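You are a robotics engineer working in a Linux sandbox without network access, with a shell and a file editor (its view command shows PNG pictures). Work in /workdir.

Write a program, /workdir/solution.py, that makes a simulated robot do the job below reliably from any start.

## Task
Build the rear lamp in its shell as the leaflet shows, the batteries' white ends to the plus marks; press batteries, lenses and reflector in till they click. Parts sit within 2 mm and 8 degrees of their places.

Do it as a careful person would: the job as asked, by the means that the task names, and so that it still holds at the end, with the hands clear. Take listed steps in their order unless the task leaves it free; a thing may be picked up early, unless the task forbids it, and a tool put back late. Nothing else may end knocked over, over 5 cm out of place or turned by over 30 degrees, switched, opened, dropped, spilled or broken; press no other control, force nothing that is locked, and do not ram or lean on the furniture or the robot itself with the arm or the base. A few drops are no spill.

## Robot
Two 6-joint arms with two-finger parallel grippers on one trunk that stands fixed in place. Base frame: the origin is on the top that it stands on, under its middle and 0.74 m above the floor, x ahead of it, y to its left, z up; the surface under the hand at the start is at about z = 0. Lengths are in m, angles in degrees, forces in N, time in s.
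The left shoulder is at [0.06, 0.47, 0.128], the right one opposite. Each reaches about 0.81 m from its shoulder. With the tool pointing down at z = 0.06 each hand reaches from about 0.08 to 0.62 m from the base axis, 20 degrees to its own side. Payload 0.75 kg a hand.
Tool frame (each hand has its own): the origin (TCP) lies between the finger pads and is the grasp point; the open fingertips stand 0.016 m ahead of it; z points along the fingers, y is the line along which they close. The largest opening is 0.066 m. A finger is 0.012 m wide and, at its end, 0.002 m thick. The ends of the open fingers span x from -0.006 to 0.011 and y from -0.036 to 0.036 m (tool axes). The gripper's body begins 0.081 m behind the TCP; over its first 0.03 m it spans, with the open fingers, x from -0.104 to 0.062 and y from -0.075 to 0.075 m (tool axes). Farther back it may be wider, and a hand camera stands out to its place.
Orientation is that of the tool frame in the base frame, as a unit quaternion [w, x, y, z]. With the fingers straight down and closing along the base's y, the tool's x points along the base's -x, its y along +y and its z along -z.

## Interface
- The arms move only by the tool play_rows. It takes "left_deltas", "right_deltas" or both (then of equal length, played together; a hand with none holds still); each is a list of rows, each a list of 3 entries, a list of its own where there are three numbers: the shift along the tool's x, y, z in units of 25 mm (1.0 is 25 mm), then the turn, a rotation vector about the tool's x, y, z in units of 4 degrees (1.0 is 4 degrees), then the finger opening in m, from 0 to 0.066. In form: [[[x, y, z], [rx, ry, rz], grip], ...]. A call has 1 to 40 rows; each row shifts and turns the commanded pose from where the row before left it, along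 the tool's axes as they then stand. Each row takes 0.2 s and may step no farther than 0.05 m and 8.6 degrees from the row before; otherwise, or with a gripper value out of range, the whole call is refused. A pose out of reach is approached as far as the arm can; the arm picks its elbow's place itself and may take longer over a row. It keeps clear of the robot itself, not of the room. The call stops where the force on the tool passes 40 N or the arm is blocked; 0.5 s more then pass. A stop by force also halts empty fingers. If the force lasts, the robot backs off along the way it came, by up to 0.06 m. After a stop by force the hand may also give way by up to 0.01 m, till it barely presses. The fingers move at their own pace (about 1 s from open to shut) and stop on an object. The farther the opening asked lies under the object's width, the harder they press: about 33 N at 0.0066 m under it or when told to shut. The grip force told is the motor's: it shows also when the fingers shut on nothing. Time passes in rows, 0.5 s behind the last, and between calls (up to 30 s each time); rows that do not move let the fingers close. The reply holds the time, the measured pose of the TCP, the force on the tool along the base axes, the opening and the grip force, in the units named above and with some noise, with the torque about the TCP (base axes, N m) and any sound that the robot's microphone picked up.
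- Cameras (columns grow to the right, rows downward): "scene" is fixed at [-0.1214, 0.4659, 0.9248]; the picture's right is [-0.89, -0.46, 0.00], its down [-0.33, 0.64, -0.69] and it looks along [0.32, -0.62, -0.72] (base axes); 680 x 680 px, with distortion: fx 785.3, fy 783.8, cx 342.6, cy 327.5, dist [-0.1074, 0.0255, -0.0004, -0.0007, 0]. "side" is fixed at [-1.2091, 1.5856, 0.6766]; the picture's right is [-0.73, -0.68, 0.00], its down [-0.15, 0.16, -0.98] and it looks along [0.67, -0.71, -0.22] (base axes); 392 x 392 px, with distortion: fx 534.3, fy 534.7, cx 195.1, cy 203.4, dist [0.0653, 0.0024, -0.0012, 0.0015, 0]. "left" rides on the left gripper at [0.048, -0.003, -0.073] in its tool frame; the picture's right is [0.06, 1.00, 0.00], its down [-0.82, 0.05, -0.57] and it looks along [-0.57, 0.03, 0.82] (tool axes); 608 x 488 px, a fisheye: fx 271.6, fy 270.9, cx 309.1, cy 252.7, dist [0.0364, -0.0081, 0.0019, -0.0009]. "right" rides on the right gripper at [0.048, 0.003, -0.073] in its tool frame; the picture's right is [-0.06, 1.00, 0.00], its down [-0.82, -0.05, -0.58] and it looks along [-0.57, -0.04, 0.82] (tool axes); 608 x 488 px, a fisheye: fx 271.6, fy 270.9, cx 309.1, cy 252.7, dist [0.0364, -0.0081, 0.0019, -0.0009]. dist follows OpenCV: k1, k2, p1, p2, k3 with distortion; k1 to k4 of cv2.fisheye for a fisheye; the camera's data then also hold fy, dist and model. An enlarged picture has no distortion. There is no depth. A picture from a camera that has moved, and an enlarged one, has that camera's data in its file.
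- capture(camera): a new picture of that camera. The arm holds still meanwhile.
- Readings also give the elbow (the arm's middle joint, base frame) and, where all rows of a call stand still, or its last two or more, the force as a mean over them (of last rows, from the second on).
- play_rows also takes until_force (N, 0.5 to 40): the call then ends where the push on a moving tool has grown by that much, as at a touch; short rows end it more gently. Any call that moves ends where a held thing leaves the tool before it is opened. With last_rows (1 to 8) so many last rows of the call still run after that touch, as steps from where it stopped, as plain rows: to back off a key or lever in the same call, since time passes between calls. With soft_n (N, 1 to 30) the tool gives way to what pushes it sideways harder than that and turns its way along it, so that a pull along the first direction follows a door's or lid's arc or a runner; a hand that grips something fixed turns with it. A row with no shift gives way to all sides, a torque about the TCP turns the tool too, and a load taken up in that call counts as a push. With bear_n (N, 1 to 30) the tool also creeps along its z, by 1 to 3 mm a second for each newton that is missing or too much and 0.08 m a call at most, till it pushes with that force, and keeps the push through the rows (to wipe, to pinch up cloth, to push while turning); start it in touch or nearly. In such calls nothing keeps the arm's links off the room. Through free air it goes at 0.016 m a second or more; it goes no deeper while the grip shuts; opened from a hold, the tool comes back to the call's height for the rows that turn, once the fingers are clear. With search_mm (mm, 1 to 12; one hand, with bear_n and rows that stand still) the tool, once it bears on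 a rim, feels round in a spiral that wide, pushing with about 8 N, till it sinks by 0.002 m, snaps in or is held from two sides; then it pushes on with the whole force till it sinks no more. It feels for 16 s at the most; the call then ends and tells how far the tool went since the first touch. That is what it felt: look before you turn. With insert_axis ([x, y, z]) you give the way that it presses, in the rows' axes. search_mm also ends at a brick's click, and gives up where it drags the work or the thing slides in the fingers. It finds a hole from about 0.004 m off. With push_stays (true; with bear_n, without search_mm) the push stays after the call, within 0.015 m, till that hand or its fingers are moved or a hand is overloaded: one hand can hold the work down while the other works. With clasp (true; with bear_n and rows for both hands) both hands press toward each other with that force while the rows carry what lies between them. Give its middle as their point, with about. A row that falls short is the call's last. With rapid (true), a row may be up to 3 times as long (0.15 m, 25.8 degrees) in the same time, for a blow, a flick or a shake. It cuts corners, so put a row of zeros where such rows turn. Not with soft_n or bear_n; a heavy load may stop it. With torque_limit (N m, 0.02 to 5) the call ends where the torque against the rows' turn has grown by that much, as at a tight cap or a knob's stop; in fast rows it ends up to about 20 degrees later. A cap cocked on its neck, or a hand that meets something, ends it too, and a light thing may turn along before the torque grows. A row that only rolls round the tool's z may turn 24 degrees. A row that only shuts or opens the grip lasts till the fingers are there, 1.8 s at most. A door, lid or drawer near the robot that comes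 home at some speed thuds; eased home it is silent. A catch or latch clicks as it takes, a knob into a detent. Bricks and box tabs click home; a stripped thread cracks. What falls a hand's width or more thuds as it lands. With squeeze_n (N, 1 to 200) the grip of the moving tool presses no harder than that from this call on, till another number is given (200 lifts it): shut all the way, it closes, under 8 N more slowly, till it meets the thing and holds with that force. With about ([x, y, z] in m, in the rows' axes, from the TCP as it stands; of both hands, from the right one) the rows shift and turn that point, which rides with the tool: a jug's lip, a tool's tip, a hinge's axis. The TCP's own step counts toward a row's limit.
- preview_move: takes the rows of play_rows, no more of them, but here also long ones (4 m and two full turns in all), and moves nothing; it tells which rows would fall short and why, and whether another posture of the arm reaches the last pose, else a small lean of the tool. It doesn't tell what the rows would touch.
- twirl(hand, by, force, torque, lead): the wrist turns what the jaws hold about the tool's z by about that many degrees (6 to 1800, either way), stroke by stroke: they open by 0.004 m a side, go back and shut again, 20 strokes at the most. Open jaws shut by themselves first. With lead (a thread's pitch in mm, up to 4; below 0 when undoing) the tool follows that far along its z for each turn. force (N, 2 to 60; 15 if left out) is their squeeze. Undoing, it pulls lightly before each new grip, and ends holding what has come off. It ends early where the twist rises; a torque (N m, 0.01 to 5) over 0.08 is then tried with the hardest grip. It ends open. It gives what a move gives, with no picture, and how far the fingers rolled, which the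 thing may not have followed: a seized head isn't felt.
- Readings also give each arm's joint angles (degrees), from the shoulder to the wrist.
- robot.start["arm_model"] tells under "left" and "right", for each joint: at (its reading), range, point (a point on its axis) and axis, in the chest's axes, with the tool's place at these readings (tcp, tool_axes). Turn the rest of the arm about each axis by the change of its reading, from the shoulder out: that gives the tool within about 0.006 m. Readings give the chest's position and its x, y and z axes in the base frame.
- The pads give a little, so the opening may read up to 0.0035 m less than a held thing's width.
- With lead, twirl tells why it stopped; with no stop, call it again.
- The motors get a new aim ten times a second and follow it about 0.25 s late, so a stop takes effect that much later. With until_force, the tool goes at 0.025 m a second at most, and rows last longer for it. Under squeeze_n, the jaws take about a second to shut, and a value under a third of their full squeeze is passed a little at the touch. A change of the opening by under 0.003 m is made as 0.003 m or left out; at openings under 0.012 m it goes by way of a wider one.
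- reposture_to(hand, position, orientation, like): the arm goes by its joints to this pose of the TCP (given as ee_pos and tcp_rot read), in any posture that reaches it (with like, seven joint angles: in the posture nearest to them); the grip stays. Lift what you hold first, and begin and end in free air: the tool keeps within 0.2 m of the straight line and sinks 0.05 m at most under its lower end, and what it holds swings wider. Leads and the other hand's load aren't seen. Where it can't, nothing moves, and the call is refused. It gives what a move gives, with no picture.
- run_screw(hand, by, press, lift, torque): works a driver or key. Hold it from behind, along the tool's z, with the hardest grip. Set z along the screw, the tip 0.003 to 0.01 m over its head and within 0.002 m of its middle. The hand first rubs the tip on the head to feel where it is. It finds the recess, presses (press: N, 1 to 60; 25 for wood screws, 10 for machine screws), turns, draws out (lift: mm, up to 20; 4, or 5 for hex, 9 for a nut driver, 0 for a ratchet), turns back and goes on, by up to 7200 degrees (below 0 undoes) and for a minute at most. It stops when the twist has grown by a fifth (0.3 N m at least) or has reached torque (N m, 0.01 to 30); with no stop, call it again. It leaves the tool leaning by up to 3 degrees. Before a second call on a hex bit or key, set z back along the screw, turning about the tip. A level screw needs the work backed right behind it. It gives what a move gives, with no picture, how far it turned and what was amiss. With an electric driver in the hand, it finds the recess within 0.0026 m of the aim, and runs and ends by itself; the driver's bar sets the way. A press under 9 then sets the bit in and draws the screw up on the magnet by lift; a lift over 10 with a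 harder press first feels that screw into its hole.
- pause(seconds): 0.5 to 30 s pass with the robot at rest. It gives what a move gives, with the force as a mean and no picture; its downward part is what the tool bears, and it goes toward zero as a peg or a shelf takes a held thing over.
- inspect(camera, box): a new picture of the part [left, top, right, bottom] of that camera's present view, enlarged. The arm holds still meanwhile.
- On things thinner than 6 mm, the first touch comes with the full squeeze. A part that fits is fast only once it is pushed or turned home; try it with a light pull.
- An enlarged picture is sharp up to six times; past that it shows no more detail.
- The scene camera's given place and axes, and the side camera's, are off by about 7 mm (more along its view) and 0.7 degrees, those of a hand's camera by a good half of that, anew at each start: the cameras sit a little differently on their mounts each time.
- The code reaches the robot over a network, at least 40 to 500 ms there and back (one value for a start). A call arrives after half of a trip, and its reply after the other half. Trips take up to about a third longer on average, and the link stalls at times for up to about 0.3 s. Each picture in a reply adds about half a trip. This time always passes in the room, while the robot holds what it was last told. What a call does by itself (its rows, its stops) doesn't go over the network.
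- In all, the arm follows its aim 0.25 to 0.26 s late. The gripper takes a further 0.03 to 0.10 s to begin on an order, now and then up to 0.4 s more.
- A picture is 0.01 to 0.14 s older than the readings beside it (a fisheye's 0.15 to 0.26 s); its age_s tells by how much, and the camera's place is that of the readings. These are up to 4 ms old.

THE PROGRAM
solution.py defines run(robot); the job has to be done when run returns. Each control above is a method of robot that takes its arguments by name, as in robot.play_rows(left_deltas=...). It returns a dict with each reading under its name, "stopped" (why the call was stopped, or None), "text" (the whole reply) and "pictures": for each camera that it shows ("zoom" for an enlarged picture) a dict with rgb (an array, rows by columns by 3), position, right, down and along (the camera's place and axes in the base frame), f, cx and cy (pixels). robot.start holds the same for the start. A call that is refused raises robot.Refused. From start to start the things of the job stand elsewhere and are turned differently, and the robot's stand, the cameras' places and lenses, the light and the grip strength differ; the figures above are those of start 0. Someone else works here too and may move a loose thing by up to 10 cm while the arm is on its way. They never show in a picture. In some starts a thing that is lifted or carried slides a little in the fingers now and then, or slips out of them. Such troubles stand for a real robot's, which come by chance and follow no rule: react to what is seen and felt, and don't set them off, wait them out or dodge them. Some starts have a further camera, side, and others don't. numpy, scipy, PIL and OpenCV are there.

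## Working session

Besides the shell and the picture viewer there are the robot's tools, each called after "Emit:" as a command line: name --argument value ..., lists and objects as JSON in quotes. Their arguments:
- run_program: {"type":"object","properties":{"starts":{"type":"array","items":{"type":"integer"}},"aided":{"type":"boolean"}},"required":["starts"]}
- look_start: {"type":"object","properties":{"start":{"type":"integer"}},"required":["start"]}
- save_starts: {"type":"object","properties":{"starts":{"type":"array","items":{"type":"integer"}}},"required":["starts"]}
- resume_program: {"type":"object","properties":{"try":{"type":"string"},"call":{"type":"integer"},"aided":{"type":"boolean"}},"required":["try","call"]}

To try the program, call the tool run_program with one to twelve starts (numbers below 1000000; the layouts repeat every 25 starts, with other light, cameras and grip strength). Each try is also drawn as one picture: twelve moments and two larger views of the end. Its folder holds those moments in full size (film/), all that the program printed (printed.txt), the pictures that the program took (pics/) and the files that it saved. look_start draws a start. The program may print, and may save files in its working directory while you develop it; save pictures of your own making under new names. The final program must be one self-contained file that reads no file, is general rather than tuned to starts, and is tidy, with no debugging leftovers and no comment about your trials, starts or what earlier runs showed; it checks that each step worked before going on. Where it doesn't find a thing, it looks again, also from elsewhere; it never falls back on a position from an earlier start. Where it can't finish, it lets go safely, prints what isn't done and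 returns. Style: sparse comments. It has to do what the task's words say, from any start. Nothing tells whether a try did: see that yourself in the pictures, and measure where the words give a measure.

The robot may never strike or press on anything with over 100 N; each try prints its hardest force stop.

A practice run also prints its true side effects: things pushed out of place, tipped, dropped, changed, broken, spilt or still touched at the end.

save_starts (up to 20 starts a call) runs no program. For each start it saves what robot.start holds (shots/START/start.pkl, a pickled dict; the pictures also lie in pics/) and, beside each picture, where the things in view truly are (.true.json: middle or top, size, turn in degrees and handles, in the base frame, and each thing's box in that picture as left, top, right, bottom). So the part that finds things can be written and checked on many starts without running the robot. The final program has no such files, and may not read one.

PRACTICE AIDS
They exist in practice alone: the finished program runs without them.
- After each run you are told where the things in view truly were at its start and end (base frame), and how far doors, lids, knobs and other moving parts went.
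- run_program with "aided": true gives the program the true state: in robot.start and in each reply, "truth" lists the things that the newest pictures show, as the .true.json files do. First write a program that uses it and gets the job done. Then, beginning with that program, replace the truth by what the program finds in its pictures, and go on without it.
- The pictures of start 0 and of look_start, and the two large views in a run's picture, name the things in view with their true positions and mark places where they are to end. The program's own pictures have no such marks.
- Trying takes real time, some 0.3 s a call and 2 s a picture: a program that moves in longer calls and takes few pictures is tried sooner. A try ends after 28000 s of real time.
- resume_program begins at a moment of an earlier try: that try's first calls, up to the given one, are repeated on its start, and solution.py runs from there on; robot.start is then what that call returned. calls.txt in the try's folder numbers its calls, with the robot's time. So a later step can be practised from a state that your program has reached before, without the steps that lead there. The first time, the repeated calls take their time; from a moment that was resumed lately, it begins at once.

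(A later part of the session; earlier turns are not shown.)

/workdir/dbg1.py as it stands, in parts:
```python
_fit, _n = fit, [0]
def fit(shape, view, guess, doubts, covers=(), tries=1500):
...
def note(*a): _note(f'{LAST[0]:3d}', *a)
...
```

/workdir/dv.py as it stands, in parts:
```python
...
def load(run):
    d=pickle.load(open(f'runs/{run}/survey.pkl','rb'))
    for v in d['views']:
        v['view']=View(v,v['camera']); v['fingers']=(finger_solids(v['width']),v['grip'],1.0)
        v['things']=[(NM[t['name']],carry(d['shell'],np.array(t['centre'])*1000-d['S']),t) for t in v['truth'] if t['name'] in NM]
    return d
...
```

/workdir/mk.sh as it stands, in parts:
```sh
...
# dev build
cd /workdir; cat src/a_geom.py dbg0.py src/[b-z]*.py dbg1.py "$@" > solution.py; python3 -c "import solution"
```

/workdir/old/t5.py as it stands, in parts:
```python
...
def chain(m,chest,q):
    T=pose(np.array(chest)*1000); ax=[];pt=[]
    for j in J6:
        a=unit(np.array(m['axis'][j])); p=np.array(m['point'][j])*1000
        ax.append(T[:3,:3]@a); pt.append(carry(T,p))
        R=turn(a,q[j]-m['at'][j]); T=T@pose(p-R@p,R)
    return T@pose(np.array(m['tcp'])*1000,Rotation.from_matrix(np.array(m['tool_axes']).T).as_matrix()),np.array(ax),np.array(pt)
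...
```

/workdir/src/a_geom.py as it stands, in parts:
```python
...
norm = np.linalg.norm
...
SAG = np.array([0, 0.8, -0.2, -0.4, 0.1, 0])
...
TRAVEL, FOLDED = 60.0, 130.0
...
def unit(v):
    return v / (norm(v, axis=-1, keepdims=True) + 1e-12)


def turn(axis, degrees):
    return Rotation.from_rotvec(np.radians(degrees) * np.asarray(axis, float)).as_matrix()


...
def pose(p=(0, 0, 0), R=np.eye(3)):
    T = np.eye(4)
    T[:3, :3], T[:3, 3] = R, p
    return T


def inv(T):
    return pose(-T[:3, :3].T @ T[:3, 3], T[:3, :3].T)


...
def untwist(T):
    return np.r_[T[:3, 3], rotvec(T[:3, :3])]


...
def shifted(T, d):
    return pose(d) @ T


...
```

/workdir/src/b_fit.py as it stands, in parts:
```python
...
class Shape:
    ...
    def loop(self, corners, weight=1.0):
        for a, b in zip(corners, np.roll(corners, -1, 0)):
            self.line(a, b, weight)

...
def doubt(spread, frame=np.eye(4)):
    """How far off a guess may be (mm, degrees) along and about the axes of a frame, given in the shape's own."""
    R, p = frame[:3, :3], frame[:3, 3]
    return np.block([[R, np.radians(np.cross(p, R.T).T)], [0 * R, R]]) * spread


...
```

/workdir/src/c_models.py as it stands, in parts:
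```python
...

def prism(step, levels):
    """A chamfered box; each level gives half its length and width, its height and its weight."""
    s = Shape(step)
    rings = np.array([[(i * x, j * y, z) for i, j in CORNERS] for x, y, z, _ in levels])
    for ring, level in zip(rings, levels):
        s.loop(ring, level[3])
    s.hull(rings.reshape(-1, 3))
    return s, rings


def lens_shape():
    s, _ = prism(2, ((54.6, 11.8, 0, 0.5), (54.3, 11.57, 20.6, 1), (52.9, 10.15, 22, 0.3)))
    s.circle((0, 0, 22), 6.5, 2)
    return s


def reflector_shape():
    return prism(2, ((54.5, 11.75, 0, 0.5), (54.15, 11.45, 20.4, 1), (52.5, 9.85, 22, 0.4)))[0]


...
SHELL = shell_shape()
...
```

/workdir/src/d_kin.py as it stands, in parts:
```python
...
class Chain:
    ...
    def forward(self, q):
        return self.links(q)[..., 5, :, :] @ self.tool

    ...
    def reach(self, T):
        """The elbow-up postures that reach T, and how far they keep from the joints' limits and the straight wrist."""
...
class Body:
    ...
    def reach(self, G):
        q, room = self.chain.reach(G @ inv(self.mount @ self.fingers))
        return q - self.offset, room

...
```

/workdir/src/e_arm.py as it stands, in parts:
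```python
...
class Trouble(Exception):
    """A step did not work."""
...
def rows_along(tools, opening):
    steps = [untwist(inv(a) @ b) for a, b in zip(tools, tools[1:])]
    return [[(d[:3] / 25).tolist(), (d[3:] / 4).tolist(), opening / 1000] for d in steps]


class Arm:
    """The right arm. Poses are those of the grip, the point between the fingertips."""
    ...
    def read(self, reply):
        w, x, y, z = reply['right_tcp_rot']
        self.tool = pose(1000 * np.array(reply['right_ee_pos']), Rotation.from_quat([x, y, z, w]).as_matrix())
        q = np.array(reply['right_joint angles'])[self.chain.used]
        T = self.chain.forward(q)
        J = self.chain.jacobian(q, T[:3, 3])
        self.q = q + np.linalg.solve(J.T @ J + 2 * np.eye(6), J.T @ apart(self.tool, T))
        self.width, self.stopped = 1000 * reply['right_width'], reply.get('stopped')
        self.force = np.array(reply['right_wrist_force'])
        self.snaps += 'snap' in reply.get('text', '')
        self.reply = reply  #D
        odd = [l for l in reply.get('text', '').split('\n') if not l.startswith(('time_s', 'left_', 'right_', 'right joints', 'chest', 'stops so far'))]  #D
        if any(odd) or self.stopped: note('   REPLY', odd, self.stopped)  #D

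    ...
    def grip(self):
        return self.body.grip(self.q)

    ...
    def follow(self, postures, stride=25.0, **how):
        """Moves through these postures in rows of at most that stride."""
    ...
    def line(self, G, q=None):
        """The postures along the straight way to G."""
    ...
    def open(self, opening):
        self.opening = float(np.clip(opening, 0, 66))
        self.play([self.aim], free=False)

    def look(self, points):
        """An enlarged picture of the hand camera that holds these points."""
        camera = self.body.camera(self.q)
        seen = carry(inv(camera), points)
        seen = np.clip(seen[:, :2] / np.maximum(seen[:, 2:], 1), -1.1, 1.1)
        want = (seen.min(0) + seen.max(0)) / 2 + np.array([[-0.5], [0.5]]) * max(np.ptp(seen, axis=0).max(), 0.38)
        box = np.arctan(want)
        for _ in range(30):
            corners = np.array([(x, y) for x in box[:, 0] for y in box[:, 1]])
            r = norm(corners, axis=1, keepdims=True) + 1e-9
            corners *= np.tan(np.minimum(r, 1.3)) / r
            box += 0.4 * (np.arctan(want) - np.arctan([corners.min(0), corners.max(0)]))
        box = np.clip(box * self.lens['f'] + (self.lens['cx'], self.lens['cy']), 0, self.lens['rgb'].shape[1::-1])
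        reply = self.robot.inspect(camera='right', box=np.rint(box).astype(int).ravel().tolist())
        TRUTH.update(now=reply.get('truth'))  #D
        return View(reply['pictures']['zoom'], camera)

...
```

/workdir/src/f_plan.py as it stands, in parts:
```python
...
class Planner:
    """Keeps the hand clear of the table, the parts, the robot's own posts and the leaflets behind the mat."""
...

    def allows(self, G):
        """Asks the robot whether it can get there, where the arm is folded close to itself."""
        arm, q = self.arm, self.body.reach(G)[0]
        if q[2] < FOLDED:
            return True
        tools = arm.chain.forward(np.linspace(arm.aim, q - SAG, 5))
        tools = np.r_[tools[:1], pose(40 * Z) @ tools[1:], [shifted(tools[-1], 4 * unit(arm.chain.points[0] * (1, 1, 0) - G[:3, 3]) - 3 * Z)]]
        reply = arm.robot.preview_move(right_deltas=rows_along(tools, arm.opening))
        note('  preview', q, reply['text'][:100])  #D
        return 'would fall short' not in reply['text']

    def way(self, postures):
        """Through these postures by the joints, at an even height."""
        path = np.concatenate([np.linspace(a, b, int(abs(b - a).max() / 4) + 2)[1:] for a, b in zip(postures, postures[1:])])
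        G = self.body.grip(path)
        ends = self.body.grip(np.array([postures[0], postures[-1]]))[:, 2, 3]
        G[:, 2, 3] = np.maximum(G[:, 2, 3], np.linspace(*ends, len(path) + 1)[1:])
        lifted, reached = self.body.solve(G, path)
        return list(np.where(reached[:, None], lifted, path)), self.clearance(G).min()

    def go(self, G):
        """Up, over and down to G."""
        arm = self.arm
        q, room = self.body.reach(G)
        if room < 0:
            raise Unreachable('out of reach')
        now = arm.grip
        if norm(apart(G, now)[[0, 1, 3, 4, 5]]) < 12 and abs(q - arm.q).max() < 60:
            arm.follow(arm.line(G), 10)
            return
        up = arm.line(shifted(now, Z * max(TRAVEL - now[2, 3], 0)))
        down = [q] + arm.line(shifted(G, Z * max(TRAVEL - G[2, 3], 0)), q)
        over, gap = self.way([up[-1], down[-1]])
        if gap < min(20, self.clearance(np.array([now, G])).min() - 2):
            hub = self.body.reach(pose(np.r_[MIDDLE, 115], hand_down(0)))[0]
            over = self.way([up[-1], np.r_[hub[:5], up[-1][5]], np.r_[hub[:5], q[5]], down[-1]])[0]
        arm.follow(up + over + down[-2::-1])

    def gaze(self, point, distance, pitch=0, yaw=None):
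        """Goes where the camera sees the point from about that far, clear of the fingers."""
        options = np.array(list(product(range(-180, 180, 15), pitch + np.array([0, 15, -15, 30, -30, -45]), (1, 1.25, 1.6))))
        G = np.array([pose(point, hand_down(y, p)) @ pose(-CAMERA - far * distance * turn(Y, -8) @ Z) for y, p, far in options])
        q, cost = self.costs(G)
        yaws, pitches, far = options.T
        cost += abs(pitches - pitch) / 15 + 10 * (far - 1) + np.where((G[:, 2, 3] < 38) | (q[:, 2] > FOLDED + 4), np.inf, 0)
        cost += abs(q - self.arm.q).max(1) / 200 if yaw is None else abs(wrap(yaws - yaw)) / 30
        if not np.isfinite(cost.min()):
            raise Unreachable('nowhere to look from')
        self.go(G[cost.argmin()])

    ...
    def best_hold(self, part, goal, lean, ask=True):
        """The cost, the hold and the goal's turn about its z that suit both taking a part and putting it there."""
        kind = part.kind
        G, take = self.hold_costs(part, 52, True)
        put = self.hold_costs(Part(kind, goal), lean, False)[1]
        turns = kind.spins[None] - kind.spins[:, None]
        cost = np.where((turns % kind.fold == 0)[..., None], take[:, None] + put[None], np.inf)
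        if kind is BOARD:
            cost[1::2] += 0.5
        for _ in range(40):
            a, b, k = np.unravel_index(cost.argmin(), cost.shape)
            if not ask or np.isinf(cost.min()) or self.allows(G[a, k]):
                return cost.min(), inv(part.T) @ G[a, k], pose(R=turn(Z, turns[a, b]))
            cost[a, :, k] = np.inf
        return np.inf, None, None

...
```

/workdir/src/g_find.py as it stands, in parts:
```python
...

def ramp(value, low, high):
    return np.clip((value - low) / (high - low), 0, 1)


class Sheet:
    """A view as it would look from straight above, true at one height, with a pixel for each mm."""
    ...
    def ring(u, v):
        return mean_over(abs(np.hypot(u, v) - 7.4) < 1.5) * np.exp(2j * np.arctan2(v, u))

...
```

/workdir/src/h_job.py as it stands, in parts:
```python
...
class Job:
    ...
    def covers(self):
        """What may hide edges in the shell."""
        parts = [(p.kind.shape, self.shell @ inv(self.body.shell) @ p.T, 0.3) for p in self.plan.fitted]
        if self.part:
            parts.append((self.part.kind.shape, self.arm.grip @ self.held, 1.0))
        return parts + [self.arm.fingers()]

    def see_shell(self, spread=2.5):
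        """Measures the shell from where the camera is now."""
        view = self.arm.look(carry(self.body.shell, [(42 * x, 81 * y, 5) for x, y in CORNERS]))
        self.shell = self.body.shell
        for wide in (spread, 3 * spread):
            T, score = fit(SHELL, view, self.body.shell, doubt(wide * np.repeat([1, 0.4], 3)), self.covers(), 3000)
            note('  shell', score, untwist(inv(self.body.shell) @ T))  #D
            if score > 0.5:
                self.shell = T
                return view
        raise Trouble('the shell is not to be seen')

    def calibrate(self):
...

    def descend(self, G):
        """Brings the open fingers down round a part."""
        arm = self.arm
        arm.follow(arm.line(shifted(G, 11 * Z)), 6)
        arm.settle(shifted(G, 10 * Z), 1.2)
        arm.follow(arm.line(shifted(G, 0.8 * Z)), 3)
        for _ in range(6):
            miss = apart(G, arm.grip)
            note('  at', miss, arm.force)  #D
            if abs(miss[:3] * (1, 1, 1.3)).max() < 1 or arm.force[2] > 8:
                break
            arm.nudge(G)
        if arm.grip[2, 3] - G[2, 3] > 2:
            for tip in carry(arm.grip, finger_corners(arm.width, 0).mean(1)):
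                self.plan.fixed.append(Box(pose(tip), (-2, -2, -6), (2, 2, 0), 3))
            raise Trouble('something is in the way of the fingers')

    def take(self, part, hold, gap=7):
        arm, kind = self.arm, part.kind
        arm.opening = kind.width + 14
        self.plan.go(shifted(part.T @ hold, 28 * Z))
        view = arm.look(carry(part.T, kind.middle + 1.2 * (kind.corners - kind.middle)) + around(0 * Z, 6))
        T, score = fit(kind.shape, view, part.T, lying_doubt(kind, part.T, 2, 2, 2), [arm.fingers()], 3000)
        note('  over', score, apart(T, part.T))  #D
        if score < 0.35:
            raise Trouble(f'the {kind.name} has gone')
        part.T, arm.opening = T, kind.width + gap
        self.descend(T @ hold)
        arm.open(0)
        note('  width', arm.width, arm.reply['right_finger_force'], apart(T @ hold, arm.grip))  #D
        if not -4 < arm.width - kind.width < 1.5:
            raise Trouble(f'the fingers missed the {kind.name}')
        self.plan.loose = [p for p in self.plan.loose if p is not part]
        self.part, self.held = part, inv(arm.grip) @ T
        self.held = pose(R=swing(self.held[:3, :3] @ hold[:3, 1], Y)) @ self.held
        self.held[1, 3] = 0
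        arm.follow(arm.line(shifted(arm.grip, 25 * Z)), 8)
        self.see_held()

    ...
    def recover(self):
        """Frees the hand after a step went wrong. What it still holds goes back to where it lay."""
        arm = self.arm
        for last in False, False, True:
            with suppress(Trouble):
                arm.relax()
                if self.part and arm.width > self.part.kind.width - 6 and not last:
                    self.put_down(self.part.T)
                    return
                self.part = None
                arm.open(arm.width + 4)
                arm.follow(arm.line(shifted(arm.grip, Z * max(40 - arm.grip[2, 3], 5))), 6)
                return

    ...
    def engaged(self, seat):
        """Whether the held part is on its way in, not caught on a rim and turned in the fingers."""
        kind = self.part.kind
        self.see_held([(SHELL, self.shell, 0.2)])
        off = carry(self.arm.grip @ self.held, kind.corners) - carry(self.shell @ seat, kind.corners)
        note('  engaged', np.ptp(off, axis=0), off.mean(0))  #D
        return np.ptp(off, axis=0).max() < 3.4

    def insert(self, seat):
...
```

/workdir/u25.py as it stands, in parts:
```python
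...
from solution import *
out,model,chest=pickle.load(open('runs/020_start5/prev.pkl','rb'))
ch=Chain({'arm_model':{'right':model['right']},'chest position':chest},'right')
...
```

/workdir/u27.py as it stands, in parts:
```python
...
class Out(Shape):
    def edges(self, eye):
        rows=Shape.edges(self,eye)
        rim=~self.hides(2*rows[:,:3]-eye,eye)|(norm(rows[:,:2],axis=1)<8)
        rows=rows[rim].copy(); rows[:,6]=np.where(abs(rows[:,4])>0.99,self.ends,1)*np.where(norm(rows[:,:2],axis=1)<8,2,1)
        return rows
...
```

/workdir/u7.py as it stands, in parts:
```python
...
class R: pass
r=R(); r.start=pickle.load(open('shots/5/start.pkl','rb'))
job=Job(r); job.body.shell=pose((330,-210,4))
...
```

View /workdir/v/a.png

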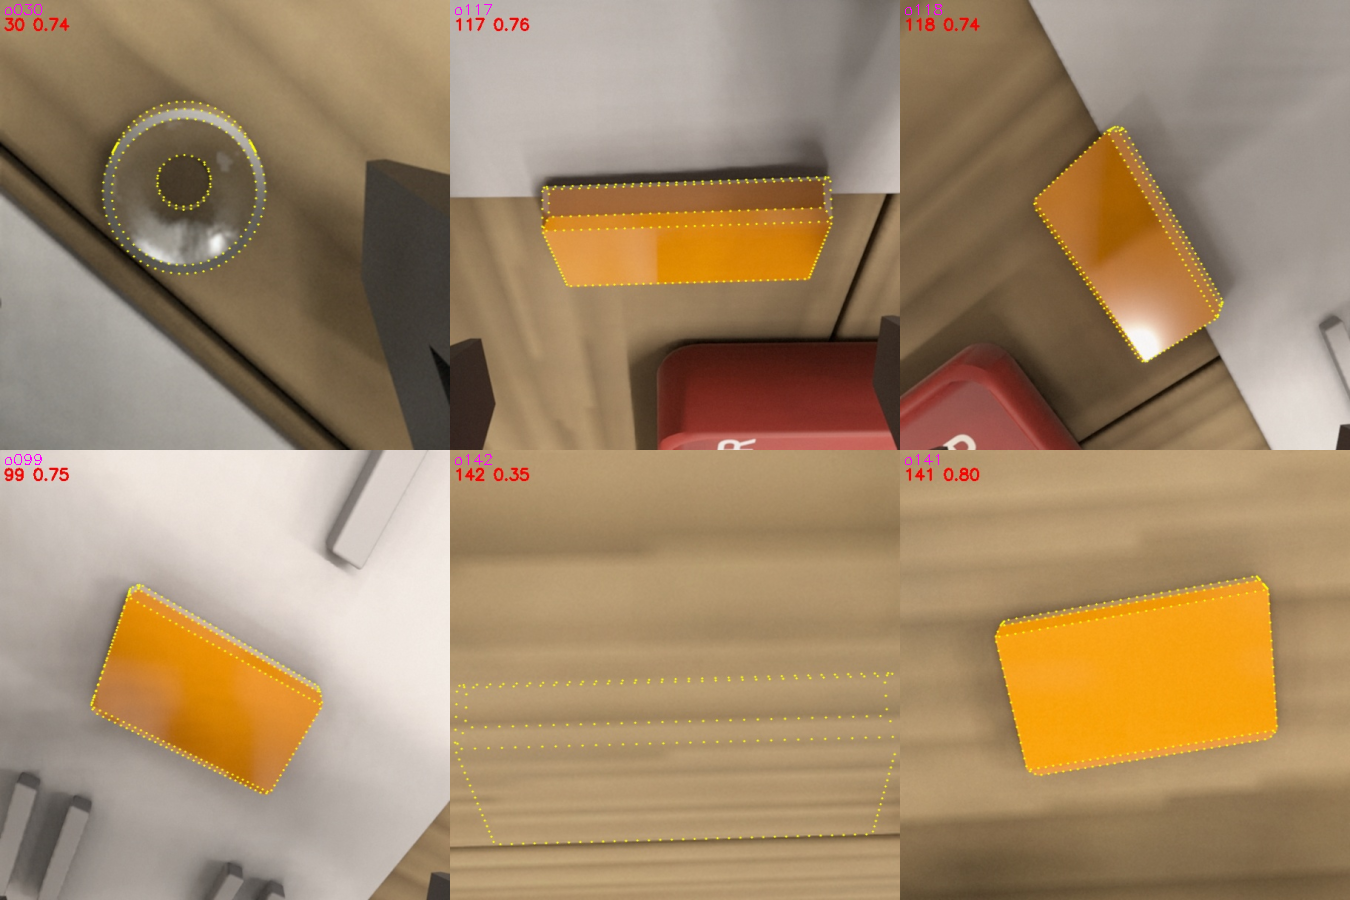

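```bash
cd /workdir && cp -r src old/src_c4 && python3 - <<'E'
def sub(f,a,b,n=1):
    s=open(f).read(); assert s.count(a)==n,(f,a,s.count(a)); open(f,'w').write(s.replace(a,b))
f='src/e_arm.py'
sub(f,"-1.1, 1.1)","-1.3, 1.3)")
sub(f,"        self.snaps += 'snap' in reply.get('text', '')\n","""        self.snaps += 'snap' in reply.get('text', '')
        if 'out of reach' in reply.get('text', ''):
            self.stopped = self.stopped or 'a row fell short'
""")
f='src/f_plan.py'
s=open(f).read()
a=s.index("    def allows(self, G):"); b=s.index("    def way(self, postures):")
s=s[:a]+'''    def outward(self, G):
        """Away from the arm's own base: of length one close to it, and nil farther off."""
        out = (G[:3, 3] - self.arm.chain.points[0]) * (1, 1, 0)
        return unit(out) * ramp(norm(out), 220, 150)

    def above(self, G, height):
        return shifted(G, max(height, 0) * Z + 0.8 * max(height - 12, 0) * self.outward(G))

    def allows(self, G):
        """Asks the robot whether it can come down to G with room to spare, where the arm is folded close to itself."""
        arm, near = self.arm, shifted(G, -8 * self.outward(G))
        q = self.body.reach(np.array([self.above(near, height) for height in (60, 28, 12, -2)]))[0]
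        if q[:, 2].max() < FOLDED:
            return True
        tools = arm.chain.forward(np.r_[np.linspace(arm.aim, q[0] - SAG, 5), q[1:] - SAG])
        reply = arm.robot.preview_move(right_deltas=rows_along(tools, arm.opening))
        note('  preview', q[-1], reply['text'][:100])  #D
        return 'would fall short' not in reply['text']

'''+s[b:]
open(f,'w').write(s)
sub(f,"(60, 28, 12, -2)","(60, 28, 12, 0)")
sub(f,"arm.line(shifted(now, Z * max(TRAVEL - now[2, 3], 0)))","arm.line(self.above(now, TRAVEL - now[2, 3]))")
sub(f,"arm.line(shifted(G, Z * max(TRAVEL - G[2, 3], 0)), q)","arm.line(self.above(G, TRAVEL - G[2, 3]), q)")
sub(f,"(q[:, 2] > FOLDED + 4)","(q[:, 2] > FOLDED)")
sub(f,"for _ in range(40):\n            a, b, k","for _ in range(80):\n            a, b, k")
f='src/g_find.py'
sub(f,'''def ramp(value, low, high):
    return np.clip((value - low) / (high - low), 0, 1)


''','')
sub('src/a_geom.py','''def turn(axis, degrees):''','''def ramp(value, low, high):
    return np.clip((value - low) / (high - low), 0, 1)


def turn(axis, degrees):''')
f='src/h_job.py'
sub(f,'''        self.shell = self.body.shell
        for wide in (spread, 3 * spread):
            T, score = fit(SHELL, view, self.body.shell, doubt(wide * np.repeat([1, 0.4], 3)), self.covers(), 3000)
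            note('  shell', score, untwist(inv(self.body.shell) @ T))  #D
            if score > 0.5:
                self.shell = T
                return view
        raise Trouble('the shell is not to be seen')
''','''        self.shell, best = self.body.shell, 0
        for wide in (spread, 3 * spread):
            T, score = fit(SHELL, view, self.body.shell, doubt(wide * np.repeat([1, 0.4], 3)), self.covers(), 3000)
            note('  shell', score, untwist(inv(self.body.shell) @ T))  #D
            if score > best:
                self.shell, best = T, score
            if best > 0.5:
                break
        if best < (0.38 if self.plan.fitted else 0.5):
            raise Trouble('the shell is not to be seen')
        return view
''')
sub(f,"def descend(self, G):","def descend(self, G, slack):")
sub(f,"G[2, 3] > 2:","G[2, 3] > slack:")
sub(f,"self.descend(T @ hold)","self.descend(T @ hold, min(kind.hold[1], 3) + 0.1)")
sub(f,"self.plan.go(shifted(part.T @ hold, 28 * Z))","self.plan.go(self.plan.above(part.T @ hold, 28))")
sub(f,"if score < 0.35:\n            raise Trouble(f'the {kind.name} has gone')","if score < 0.4:\n            raise Trouble(f'the {kind.name} has gone')")
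sub(f,"arm.follow(arm.line(shifted(arm.grip, 25 * Z)), 8)","arm.follow(arm.line(self.plan.above(arm.grip, 25)), 8)")
sub(f,"arm.follow(arm.line(shifted(arm.grip, Z * max(40 - arm.grip[2, 3], 5))), 6)","arm.follow(arm.line(self.plan.above(arm.grip, max(40 - arm.grip[2, 3], 5))), 6)")
sub(f,"        return np.ptp(off, axis=0).max() < 3.4\n","        return np.ptp(off, axis=0).max() < 3.4 or kind.long and off[:, 2].max() < kind.entry - 3\n")
f='src/c_models.py'
sub(f,'''    for ring, level in zip(rings, levels):
        s.loop(ring, level[3])
''','''    for ring, level in zip(rings, levels):
        for k in range(4):
            s.line(ring[k - 1], ring[k], level[3] * (1 if k % 2 else ends))
''')
sub(f,"def prism(step, levels):","def prism(step, levels, ends=1.0):")
sub(f,"(52.9, 10.15, 22, 0.3)))","(52.9, 10.15, 22, 0.3)), 2)")
sub(f,"(52.5, 9.85, 22, 0.4)))[0]","(52.5, 9.85, 22, 0.4)), 2)[0]")
E
cat >> dbg1.py <<'E'
_see_held = Job.see_held
def see_held(self, covers=()):
    look = self.arm.look
    def spy(points):
        v = look(points)
        if self.part.kind.long:
            import pickle
            pickle.dump(dict(rgb=v.rgb, f=v.f, cx=v.centre[0], cy=v.centre[1], camera=v.camera, grip=self.arm.grip, held=self.held, kind=self.part.kind.name, width=self.arm.width, shell=self.shell if covers else None), open(f'held{_n[0] + 1:03d}.pkl', 'wb'))
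        return v
    self.arm.look = spy
    try: _see_held(self, covers)
    finally: del self.arm.look
Job.see_held = see_held
E
./mk.sh && cat > u28.py <<'E'
from dv import *
out,model,chest=pickle.load(open('runs/020_start5/prev.pkl','rb'))
st=pickle.load(open('shots/5/start.pkl','rb'))
class R: start=st
arm=Arm(R); arm.body.shell=pose((330,-210,4)); plan=Planner(arm); plan.go=lambda G:print('  go',G[:3,3].round(),arm.body.reach(G)[0].round())
print(lens_shape().edges(np.array([0,0,100.]))[[0,11,12,30,80],:].round(1))
for p in [(135,-376,5),(120,-400,5),(160,-470,5),(101,-308,6),(51,-276,11),(200,-520,5)]:
    print(p)
    for yaw in (None,0,90,180):
        try: plan.gaze(np.array(p,float),135,0 if yaw is None else 10,yaw)
        except Trouble as t: print(t)
E
python3 u28.py
```

```text
[[ 54.6 -10.8   0.    0.    1.    0.    1. ]
 [ 54.6  10.8   0.    0.    1.    0.    1. ]
 [ 53.6  11.8   0.   -1.    0.    0.    0.5]
 [ 17.9  11.8   0.   -1.    0.    0.    0.5]
 [-51.6 -11.8   0.    1.    0.    0.    0.5]]
(135, -376, 5)
  go [ 175. -336.   63.] [ 48.  -2. 129.   1.  83.   2.]
  go [ 195. -360.   58.] [ 29.   1. 129.   8.  84.  11.]
  go [ 135. -314.   58.] [ 75.   1. 130.  -8.  84. -11.]
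  go [ 205. -376.  110.] [  19.   -4.  125.   12.   97. -164.]
(120, -400, 5)
  go [ 155. -339.   46.] [ 57.  10. 127.  -2.  89.  -2.]
  go [ 203. -400.  100.] [ 15.  -7. 129.   8.  92.  12.]
  go [ 120. -317.  100.] [ 78.  -5. 127.  -7.  93. -10.]
  go [ 190. -400.  110.] [  15.   -8.  129.   10.   98. -167.]
(160, -470, 5)
  go [ 230. -470.   46.] [  0.  11. 125.   0.  89.  -0.]
  go [ 243. -470.  100.] [  0.  -1. 122.   0.  94.  -0.]
  go [ 202. -398.  100.] [ 42.  -7. 130. -10.  92. -16.]
  go [ 221. -435.  110.] [ 20.  -4. 125.  -6.  99. 172.]
(101, -308, 6)
  go [ 111. -269.   77.] [ 76. -10. 130.   0.  75.   0.]
  go [  98. -299.   57.] [ 89.   4. 128. -10.  87. 168.]
  go [ 101. -262.   73.] [ 82.  -5. 127.  -3.  78.  -7.]
  go [ 108. -301.   57.] [  62.    3.  128.   11.   87. -168.]
(51, -276, 11)
  go [  60. -241.   48.] [ 87.  -3. 129.   3.  69.  10.]
  go [  43. -271.   62.] [117.   2. 128. -21.  85. 155.]
  go [  61. -238.   45.] [ 86.   2. 125.   4.  73.   9.]
  go [  58. -269.   62.] [  72.    4.  126.   17.   87. -159.]
(200, -520, 5)
  go [ 257. -520.   63.] [ -9.   2. 124.  -5.  83.  -7.]
  go [ 262. -520.   58.] [ -9.   7. 121.  -5.  86.  -7.]
  go [ 217. -550.   78.] [ -41.    0.  127.   12.   91. -165.]
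  go [ 235. -520.   78.] [ -9.   3. 124.  -6.  93. 173.]
```

Emit:
run_program --starts '[5,0,2,4,6,7,8,9]'

```text
start 5: the program ran to its end; ended at 1076 s after 645 calls; force stops 0; side effects: none; picture: runs/021_start5/film.png
truly, at the start (base frame, m): circuit board middle [0.229, -0.167, 0.01], turned -24.0 degrees; mirror cup middle [0.135, -0.376, 0.005], turned 42.0 degrees; mirror cup middle [0.355, -0.359, 0.009], turned 85.0 degrees; lamp button middle [0.425, -0.157, 0.01], turned 107.0 degrees; battery middle [0.239, -0.281, 0.009], turned -68.0 degrees; side lens middle [0.094, -0.117, 0.003], turned 32.0 degrees; battery middle [0.279, -0.346, 0.009], turned -88.0 degrees; side lens middle [0.4, -0.33, 0.007], turned 157.0 degrees; lamp lens middle [0.373, -0.044, 0.015], turned -53.0 degrees; reflector middle [0.394, -0.442, 0.014], turned 56.0 degrees; new jockey wheel middle [0.238, 0.355, 0.015], turned -90.0 degrees; cage plate middle [0.44, 0.222, 0.014], turned -90.0 degrees; new jockey wheel middle [0.238, 0.27, 0.015], turned -90.0 degrees; leaflet middle [0.629, 0.25, 0.133], turned -90.0 degrees; thumb nut middle [0.277, 0.188, 0.013], turned -90.0 degrees; lamp shell middle [0.33, -0.21, 0.012], turned -90.0 degrees
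truly, at the end (base frame, m): circuit board middle [0.343, -0.211, 0.018], turned -90.0 degrees; mirror cup middle [0.343, -0.189, 0.019], turned -109.0 degrees; mirror cup middle [0.343, -0.232, 0.019], turned 145.0 degrees; lamp button middle [0.343, -0.211, 0.027], turned 77.0 degrees; battery middle [0.316, -0.235, 0.016], turned -90.0 degrees; side lens middle [0.33, -0.272, 0.018], turned -90.0 degrees; battery middle [0.316, -0.186, 0.016], turned -90.0 degrees; side lens middle [0.33, -0.149, 0.018], turned 90.0 degrees; lamp lens middle [0.343, -0.21, 0.018], turned -90.0 degrees; reflector middle [0.316, -0.21, 0.018], turned -90.0 degrees; lamp shell middle [0.33, -0.21, 0.012], turned -90.0 degrees; new jockey wheel middle [0.238, 0.355, 0.015], turned -90.0 degrees; leaflet middle [0.61, -0.261, 0.133], turned -91.0 degrees; cage plate middle [0.44, 0.222, 0.014], turned -90.0 degrees; new jockey wheel middle [0.238, 0.27, 0.015], turned -90.0 degrees; scrap tray middle [0.295, 0.082, 0.011], turned -90.0 degrees
The rear lamp is built.

start 0: the program ran to its end; ended at 840 s after 494 calls; force stops 0; side effects: none; picture: runs/021_start0/film.png
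truly, at the start (base frame, m): circuit board middle [0.253, -0.012, 0.013], turned -26.0 degrees; mirror cup middle [0.438, -0.322, 0.009], turned 26.0 degrees; mirror cup middle [0.179, -0.326, 0.005], turned 88.0 degrees; lamp button middle [0.076, -0.182, 0.006], turned -29.0 degrees; battery middle [0.219, -0.313, 0.009], turned -84.0 degrees; side lens middle [0.474, -0.04, 0.006], turned 0.0 degrees; battery middle [0.353, -0.329, 0.009], turned -89.0 degrees; side lens middle [0.297, -0.357, 0.007], turned -84.0 degrees; lamp lens middle [0.385, -0.08, 0.015], turned -17.0 degrees; reflector middle [0.146, -0.24, 0.011], turned -67.0 degrees; new jockey wheel middle [0.238, 0.355, 0.015], turned -90.0 degrees; lamp shell middle [0.33, -0.21, 0.012], turned -90.0 degrees; cage plate middle [0.44, 0.222, 0.014], turned -90.0 degrees; new jockey wheel middle [0.238, 0.27, 0.015], turned -90.0 degrees; leaflet middle [0.629, 0.25, 0.133], turned -90.0 degrees; folded orange t-shirt middle [0.122, -0.713, 0.052], turned -180.0 degrees
truly, at the end (base frame, m): circuit board middle [0.344, -0.21, 0.018], turned -90.0 degrees; lamp button middle [0.344, -0.21, 0.027], turned 17.0 degrees; side lens middle [0.33, -0.271, 0.018], turned -90.0 degrees; side lens middle [0.33, -0.148, 0.018], turned 90.0 degrees; lamp lens middle [0.344, -0.21, 0.018], turned -90.0 degrees; reflector middle [0.316, -0.21, 0.018], turned 90.0 degrees; lamp shell middle [0.33, -0.21, 0.012], turned -90.0 degrees; new jockey wheel middle [0.238, 0.355, 0.015], turned -90.0 degrees; leaflet middle [0.619, -0.235, 0.133], turned -94.0 degrees; scrap tray middle [0.295, 0.082, 0.011], turned -90.0 degrees; worn jockey wheel middle [0.47, 0.053, 0.003], turned -90.0 degrees; cage plate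 middle [0.44, 0.222, 0.014], turned -90.0 degrees; new jockey wheel middle [0.238, 0.27, 0.015], turned -90.0 degrees; leaflet middle [0.629, 0.25, 0.133], turned -90.0 degrees; thumb nut middle [0.277, 0.188, 0.013], turned -90.0 degrees; worn jockey wheel middle [0.47, 0.115, 0.003], turned -90.0 degrees
The rear lamp is built.

start 2: the program ran to its end; ended at 878 s after 534 calls; force stops 0; side effects: none; picture: runs/021_start2/film.png
truly, at the start (base frame, m): circuit board middle [0.082, -0.211, 0.006], turned 137.0 degrees; mirror cup middle [0.443, -0.344, 0.009], turned -110.0 degrees; mirror cup middle [0.283, -0.39, 0.009], turned 85.0 degrees; lamp button middle [0.26, -0.136, 0.01], turned -77.0 degrees; battery middle [0.218, -0.355, 0.014], turned -90.0 degrees; side lens middle [0.254, -0.024, 0.007], turned -104.0 degrees; battery middle [0.373, -0.366, 0.009], turned -92.0 degrees; side lens middle [0.418, -0.226, 0.007], turned 38.0 degrees; lamp lens middle [0.128, -0.045, 0.011], turned 144.0 degrees; reflector middle [0.413, -0.091, 0.015], turned 117.0 degrees; new jockey wheel middle [0.238, 0.355, 0.015], turned -90.0 degrees; cage plate middle [0.44, 0.222, 0.014], turned -90.0 degrees; new jockey wheel middle [0.238, 0.27, 0.015], turned -90.0 degrees; leaflet middle [0.629, 0.25, 0.133], turned -90.0 degrees; thumb nut middle [0.277, 0.188, 0.013], turned -90.0 degrees; lamp shell middle [0.33, -0.21, 0.012], turned -90.0 degrees
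truly, at the end (base frame, m): circuit board middle [0.344, -0.21, 0.018], turned -90.0 degrees; mirror cup middle [0.349, -0.197, 0.021], turned -86.0 degrees; mirror cup middle [0.344, -0.232, 0.019], turned -135.0 degrees; lamp button middle [0.344, -0.21, 0.027], turned 96.0 degrees; battery middle [0.317, -0.186, 0.017], turned -89.0 degrees; side lens middle [0.33, -0.148, 0.018], turned 90.0 degrees; battery middle [0.317, -0.235, 0.016], turned -90.0 degrees; side lens middle [0.331, -0.271, 0.018], turned -90.0 degrees; lamp lens middle [0.344, -0.21, 0.019], turned -90.0 degrees; reflector middle [0.317, -0.21, 0.018], turned 90.0 degrees; lamp shell middle [0.33, -0.21, 0.012], turned -90.0 degrees; new jockey wheel middle [0.238, 0.355, 0.015], turned -90.0 degrees; leaflet middle [0.603, -0.259, 0.133], turned -97.0 degrees; cage plate middle [0.44, 0.222, 0.014], turned -90.0 degrees; new jockey wheel middle [0.238, 0.27, 0.015], turned -90.0 degrees; scrap tray middle [0.295, 0.082, 0.011], turned -90.0 degrees
The rear lamp is built.

start 4: the program ran to its end; ended at 2454 s after 726 calls; force stops 0; side effects: none; picture: runs/021_start4/film.png
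truly, at the start (base frame, m): circuit board middle [0.232, -0.092, 0.018], turned 78.0 degrees; mirror cup middle [0.128, -0.049, 0.005], turned -144.0 degrees; mirror cup middle [0.136, -0.097, 0.005], turned 41.0 degrees; lamp button middle [0.414, -0.373, 0.01], turned -170.0 degrees; battery middle [0.22, -0.287, 0.009], turned -99.0 degrees; side lens middle [0.428, -0.178, 0.007], turned -60.0 degrees; battery middle [0.262, -0.355, 0.014], turned -90.0 degrees; side lens middle [0.419, -0.319, 0.007], turned 28.0 degrees; lamp lens middle [0.393, -0.033, 0.015], turned 40.0 degrees; reflector middle [0.345, -0.376, 0.015], turned 58.0 degrees; new jockey wheel middle [0.238, 0.355, 0.015], turned -90.0 degrees; lamp shell middle [0.33, -0.21, 0.012], turned -90.0 degrees; cage plate middle [0.44, 0.222, 0.014], turned -90.0 degrees; new jockey wheel middle [0.238, 0.27, 0.015], turned -90.0 degrees; leaflet middle [0.629, 0.25, 0.133], turned -90.0 degrees; thumb nut middle [0.277, 0.188, 0.013], turned -90.0 degrees
truly, at the end (base frame, m): circuit board middle [0.345, -0.209, 0.021], turned -74.0 degrees; mirror cup middle [0.352, -0.23, 0.022], turned -5.0 degrees; mirror cup middle [0.339, -0.187, 0.022], turned -16.0 degrees; lamp button middle [0.414, -0.373, 0.01], turned -170.0 degrees; battery middle [0.22, -0.287, 0.009], turned -99.0 degrees; side lens middle [0.428, -0.178, 0.007], turned -60.0 degrees; battery middle [0.262, -0.355, 0.014], turned -90.0 degrees; side lens middle [0.419, -0.319, 0.007], turned 28.0 degrees; lamp lens middle [0.393, -0.033, 0.015], turned 40.0 degrees; reflector middle [0.345, -0.376, 0.015], turned 58.0 degrees; lamp shell middle [0.33, -0.21, 0.012], turned -90.0 degrees; leaflet middle [0.607, -0.235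, 0.133], turned -86.0 degrees; new jockey wheel middle [0.238, 0.355, 0.015], turned -90.0 degrees; scrap tray middle [0.295, 0.082, 0.011], turned -90.0 degrees; worn jockey wheel middle [0.47, 0.053, 0.003], turned -90.0 degrees; cage plate middle [0.44, 0.222, 0.014], turned -90.0 degrees
Stopped: the mirror cup has gone. Not fitted: mirror cup, button, battery, battery, lamp lens, reflector, side lens, side lens.

start 6: the program ran to its end; ended at 918 s after 579 calls; force stops 0; side effects: none; picture: runs/021_start6/film.png
truly, at the start (base frame, m): circuit board middle [0.205, -0.034, 0.01], turned 38.0 degrees; mirror cup middle [0.391, -0.229, 0.009], turned -144.0 degrees; mirror cup middle [0.122, -0.089, 0.005], turned 42.0 degrees; lamp button middle [0.245, -0.326, 0.01], turned -89.0 degrees; battery middle [0.218, -0.364, 0.014], turned -90.0 degrees; side lens middle [0.259, -0.256, 0.007], turned 61.0 degrees; battery middle [0.315, -0.363, 0.009], turned -113.0 degrees; side lens middle [0.261, -0.187, 0.007], turned 42.0 degrees; lamp lens middle [0.419, -0.131, 0.015], turned -95.0 degrees; reflector middle [0.051, -0.276, 0.011], turned 97.0 degrees; new jockey wheel middle [0.238, 0.355, 0.015], turned -90.0 degrees; lamp shell middle [0.33, -0.21, 0.012], turned -90.0 degrees; cage plate middle [0.44, 0.222, 0.014], turned -90.0 degrees; new jockey wheel middle [0.238, 0.27, 0.015], turned -90.0 degrees; leaflet middle [0.629, 0.25, 0.133], turned -90.0 degrees; folded orange t-shirt middle [0.122, -0.713, 0.052], turned -180.0 degrees
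truly, at the end (base frame, m): circuit board middle [0.344, -0.21, 0.018], turned -90.0 degrees; mirror cup middle [0.344, -0.188, 0.019], turned -14.0 degrees; mirror cup middle [0.344, -0.231, 0.019], turned -33.0 degrees; lamp button middle [0.344, -0.21, 0.027], turned -179.0 degrees; battery middle [0.317, -0.185, 0.016], turned -90.0 degrees; side lens middle [0.33, -0.148, 0.018], turned 90.0 degrees; battery middle [0.317, -0.234, 0.017], turned -90.0 degrees; side lens middle [0.33, -0.271, 0.018], turned -90.0 degrees; lamp lens middle [0.344, -0.21, 0.018], turned -90.0 degrees; reflector middle [0.317, -0.21, 0.018], turned -90.0 degrees; lamp shell middle [0.33, -0.21, 0.012], turned -90.0 degrees; leaflet middle [0.586, -0.268, 0.133], turned -89.0 degrees; new jockey wheel middle [0.238, 0.355, 0.015], turned -90.0 degrees; scrap tray middle [0.295, 0.082, 0.011], turned -90.0 degrees; worn jockey wheel middle [0.47, 0.053, 0.003], turned -90.0 degrees; cage plate middle [0.44, 0.222, 0.014], turned -90.0 degrees
The rear lamp is built.

start 7: the program ran to its end; ended at 956 s after 551 calls; force stops 0; side effects: none; picture: runs/021_start7/film.png
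truly, at the start (base frame, m): circuit board middle [0.387, -0.064, 0.01], turned -7.0 degrees; mirror cup middle [0.38, -0.106, 0.009], turned 36.0 degrees; mirror cup middle [0.348, -0.389, 0.009], turned 172.0 degrees; lamp button middle [0.398, -0.14, 0.01], turned 58.0 degrees; battery middle [0.218, -0.355, 0.014], turned -90.0 degrees; side lens middle [0.369, -0.333, 0.007], turned 118.0 degrees; battery middle [0.25, -0.243, 0.009], turned -55.0 degrees; side lens middle [0.202, -0.157, 0.007], turned -151.0 degrees; lamp lens middle [0.078, -0.189, 0.011], turned 107.0 degrees; reflector middle [0.44, -0.24, 0.015], turned 52.0 degrees; scrap tray middle [0.295, 0.082, 0.011], turned -90.0 degrees; thumb nut middle [0.277, 0.188, 0.013], turned -90.0 degrees; thumb nut middle [0.222, 0.188, 0.013], turned -90.0 degrees; worn jockey wheel middle [0.47, 0.053, 0.003], turned -90.0 degrees; lamp shell middle [0.33, -0.21, 0.012], turned -90.0 degrees; worn jockey wheel middle [0.47, 0.115, 0.003], turned -90.0 degrees
truly, at the end (base frame, m): circuit board middle [0.344, -0.209, 0.018], turned -90.0 degrees; mirror cup middle [0.348, -0.241, 0.021], turned -88.0 degrees; mirror cup middle [0.344, -0.188, 0.019], turned 135.0 degrees; lamp button middle [0.344, -0.209, 0.027], turned -180.0 degrees; battery middle [0.317, -0.185, 0.017], turned -90.0 degrees; side lens middle [0.33, -0.271, 0.018], turned -90.0 degrees; battery middle [0.317, -0.234, 0.017], turned -90.0 degrees; side lens middle [0.33, -0.148, 0.018], turned 90.0 degrees; lamp lens middle [0.344, -0.21, 0.019], turned -90.0 degrees; reflector middle [0.317, -0.21, 0.018], turned -90.0 degrees; lamp shell middle [0.33, -0.21, 0.012], turned -90.0 degrees; new jockey wheel middle [0.238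, 0.355, 0.015], turned -90.0 degrees; new jockey wheel middle [0.238, 0.27, 0.015], turned -90.0 degrees; leaflet middle [0.633, -0.221, 0.133], turned -89.0 degrees; thumb nut middle [0.277, 0.188, 0.013], turned -90.0 degrees; scrap tray middle [0.295, 0.082, 0.011], turned -90.0 degrees
The rear lamp is built.

start 8: the program ran to its end; ended at 1130 s after 543 calls; force stops 0; side effects: none; picture: runs/021_start8/film.png
truly, at the start (base frame, m): circuit board middle [0.106, -0.172, 0.006], turned 168.0 degrees; mirror cup middle [0.229, -0.358, 0.009], turned 55.0 degrees; mirror cup middle [0.396, 0.071, 0.005], turned -45.0 degrees; lamp button middle [0.255, -0.097, 0.01], turned 28.0 degrees; battery middle [0.237, -0.293, 0.009], turned -89.0 degrees; side lens middle [0.25, -0.216, 0.007], turned 19.0 degrees; battery middle [0.278, -0.367, 0.009], turned -90.0 degrees; side lens middle [0.131, -0.05, 0.003], turned -120.0 degrees; lamp lens middle [0.425, -0.38, 0.015], turned 81.0 degrees; reflector middle [0.108, -0.312, 0.011], turned 114.0 degrees; new jockey wheel middle [0.238, 0.355, 0.015], turned -90.0 degrees; lamp shell middle [0.33, -0.21, 0.012], turned -90.0 degrees; cage plate middle [0.44, 0.222, 0.014], turned -90.0 degrees; new jockey wheel middle [0.238, 0.27, 0.015], turned -90.0 degrees; leaflet middle [0.629, 0.25, 0.133], turned -90.0 degrees; folded orange t-shirt middle [0.122, -0.713, 0.052], turned -180.0 degrees
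truly, at the end (base frame, m): circuit board middle [0.344, -0.209, 0.018], turned -90.0 degrees; mirror cup middle [0.344, -0.231, 0.019], turned -78.0 degrees; mirror cup middle [0.344, -0.187, 0.019], turned 2.0 degrees; lamp button middle [0.344, -0.209, 0.027], turned 164.0 degrees; battery middle [0.317, -0.234, 0.016], turned -90.0 degrees; side lens middle [0.33, -0.271, 0.018], turned -90.0 degrees; battery middle [0.317, -0.185, 0.016], turned -90.0 degrees; side lens middle [0.33, -0.148, 0.018], turned 90.0 degrees; lamp lens middle [0.344, -0.21, 0.018], turned 90.0 degrees; reflector middle [0.317, -0.21, 0.018], turned -90.0 degrees; lamp shell middle [0.33, -0.21, 0.012], turned -90.0 degrees; leaflet middle [0.613, -0.219, 0.133], turned -87.0 degrees; new jockey wheel middle [0.238, 0.355, 0.015], turned -90.0 degrees; scrap tray middle [0.295, 0.082, 0.011], turned -90.0 degrees; worn jockey wheel middle [0.47, 0.053, 0.003], turned -90.0 degrees; cage plate middle [0.44, 0.222, 0.014], turned -90.0 degrees
The rear lamp is built.

start 9: the program ran to its end; ended at 1427 s after 770 calls; force stops 4, the hardest at 61 N; side effects: none; picture: runs/021_start9/film.png
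truly, at the start (base frame, m): circuit board middle [0.328, -0.042, 0.016], turned 18.0 degrees; mirror cup middle [0.232, -0.223, 0.009], turned 35.0 degrees; mirror cup middle [0.139, -0.028, 0.005], turned 45.0 degrees; lamp button middle [0.158, -0.191, 0.006], turned 143.0 degrees; battery middle [0.238, -0.288, 0.009], turned -71.0 degrees; side lens middle [0.403, -0.125, 0.007], turned -151.0 degrees; battery middle [0.277, -0.369, 0.009], turned -82.0 degrees; side lens middle [0.123, -0.112, 0.003], turned -107.0 degrees; lamp lens middle [0.086, -0.235, 0.011], turned 81.0 degrees; reflector middle [0.41, -0.462, 0.013], turned 85.0 degrees; new jockey wheel middle [0.238, 0.355, 0.015], turned -90.0 degrees; cage plate middle [0.44, 0.222, 0.014], turned -90.0 degrees; new jockey wheel middle [0.238, 0.27, 0.015], turned -90.0 degrees; leaflet middle [0.629, 0.25, 0.133], turned -90.0 degrees; thumb nut middle [0.277, 0.188, 0.013], turned -90.0 degrees; sixteen-tooth cog middle [0.168, 0.71, 0.021], turned -90.0 degrees
truly, at the end (base frame, m): circuit board middle [0.344, -0.21, 0.018], turned -90.0 degrees; mirror cup middle [0.344, -0.188, 0.019], turned -145.0 degrees; mirror cup middle [0.344, -0.232, 0.019], turned -122.0 degrees; lamp button middle [0.344, -0.21, 0.027], turned -165.0 degrees; battery middle [0.317, -0.186, 0.017], turned -90.0 degrees; side lens middle [0.331, -0.272, 0.018], turned -90.0 degrees; battery middle [0.317, -0.235, 0.016], turned -89.0 degrees; side lens middle [0.33, -0.149, 0.018], turned -90.0 degrees; lamp lens middle [0.344, -0.21, 0.018], turned 90.0 degrees; reflector middle [0.317, -0.21, 0.018], turned -90.0 degrees; lamp shell middle [0.33, -0.21, 0.012], turned -90.0 degrees; new jockey wheel middle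 [0.238, 0.355, 0.015], turned -90.0 degrees; leaflet middle [0.616, -0.218, 0.133], turned -92.0 degrees; cage plate middle [0.44, 0.222, 0.014], turned -90.0 degrees; new jockey wheel middle [0.238, 0.27, 0.015], turned -90.0 degrees; scrap tray middle [0.295, 0.082, 0.011], turned -90.0 degrees
The rear lamp is built.
```

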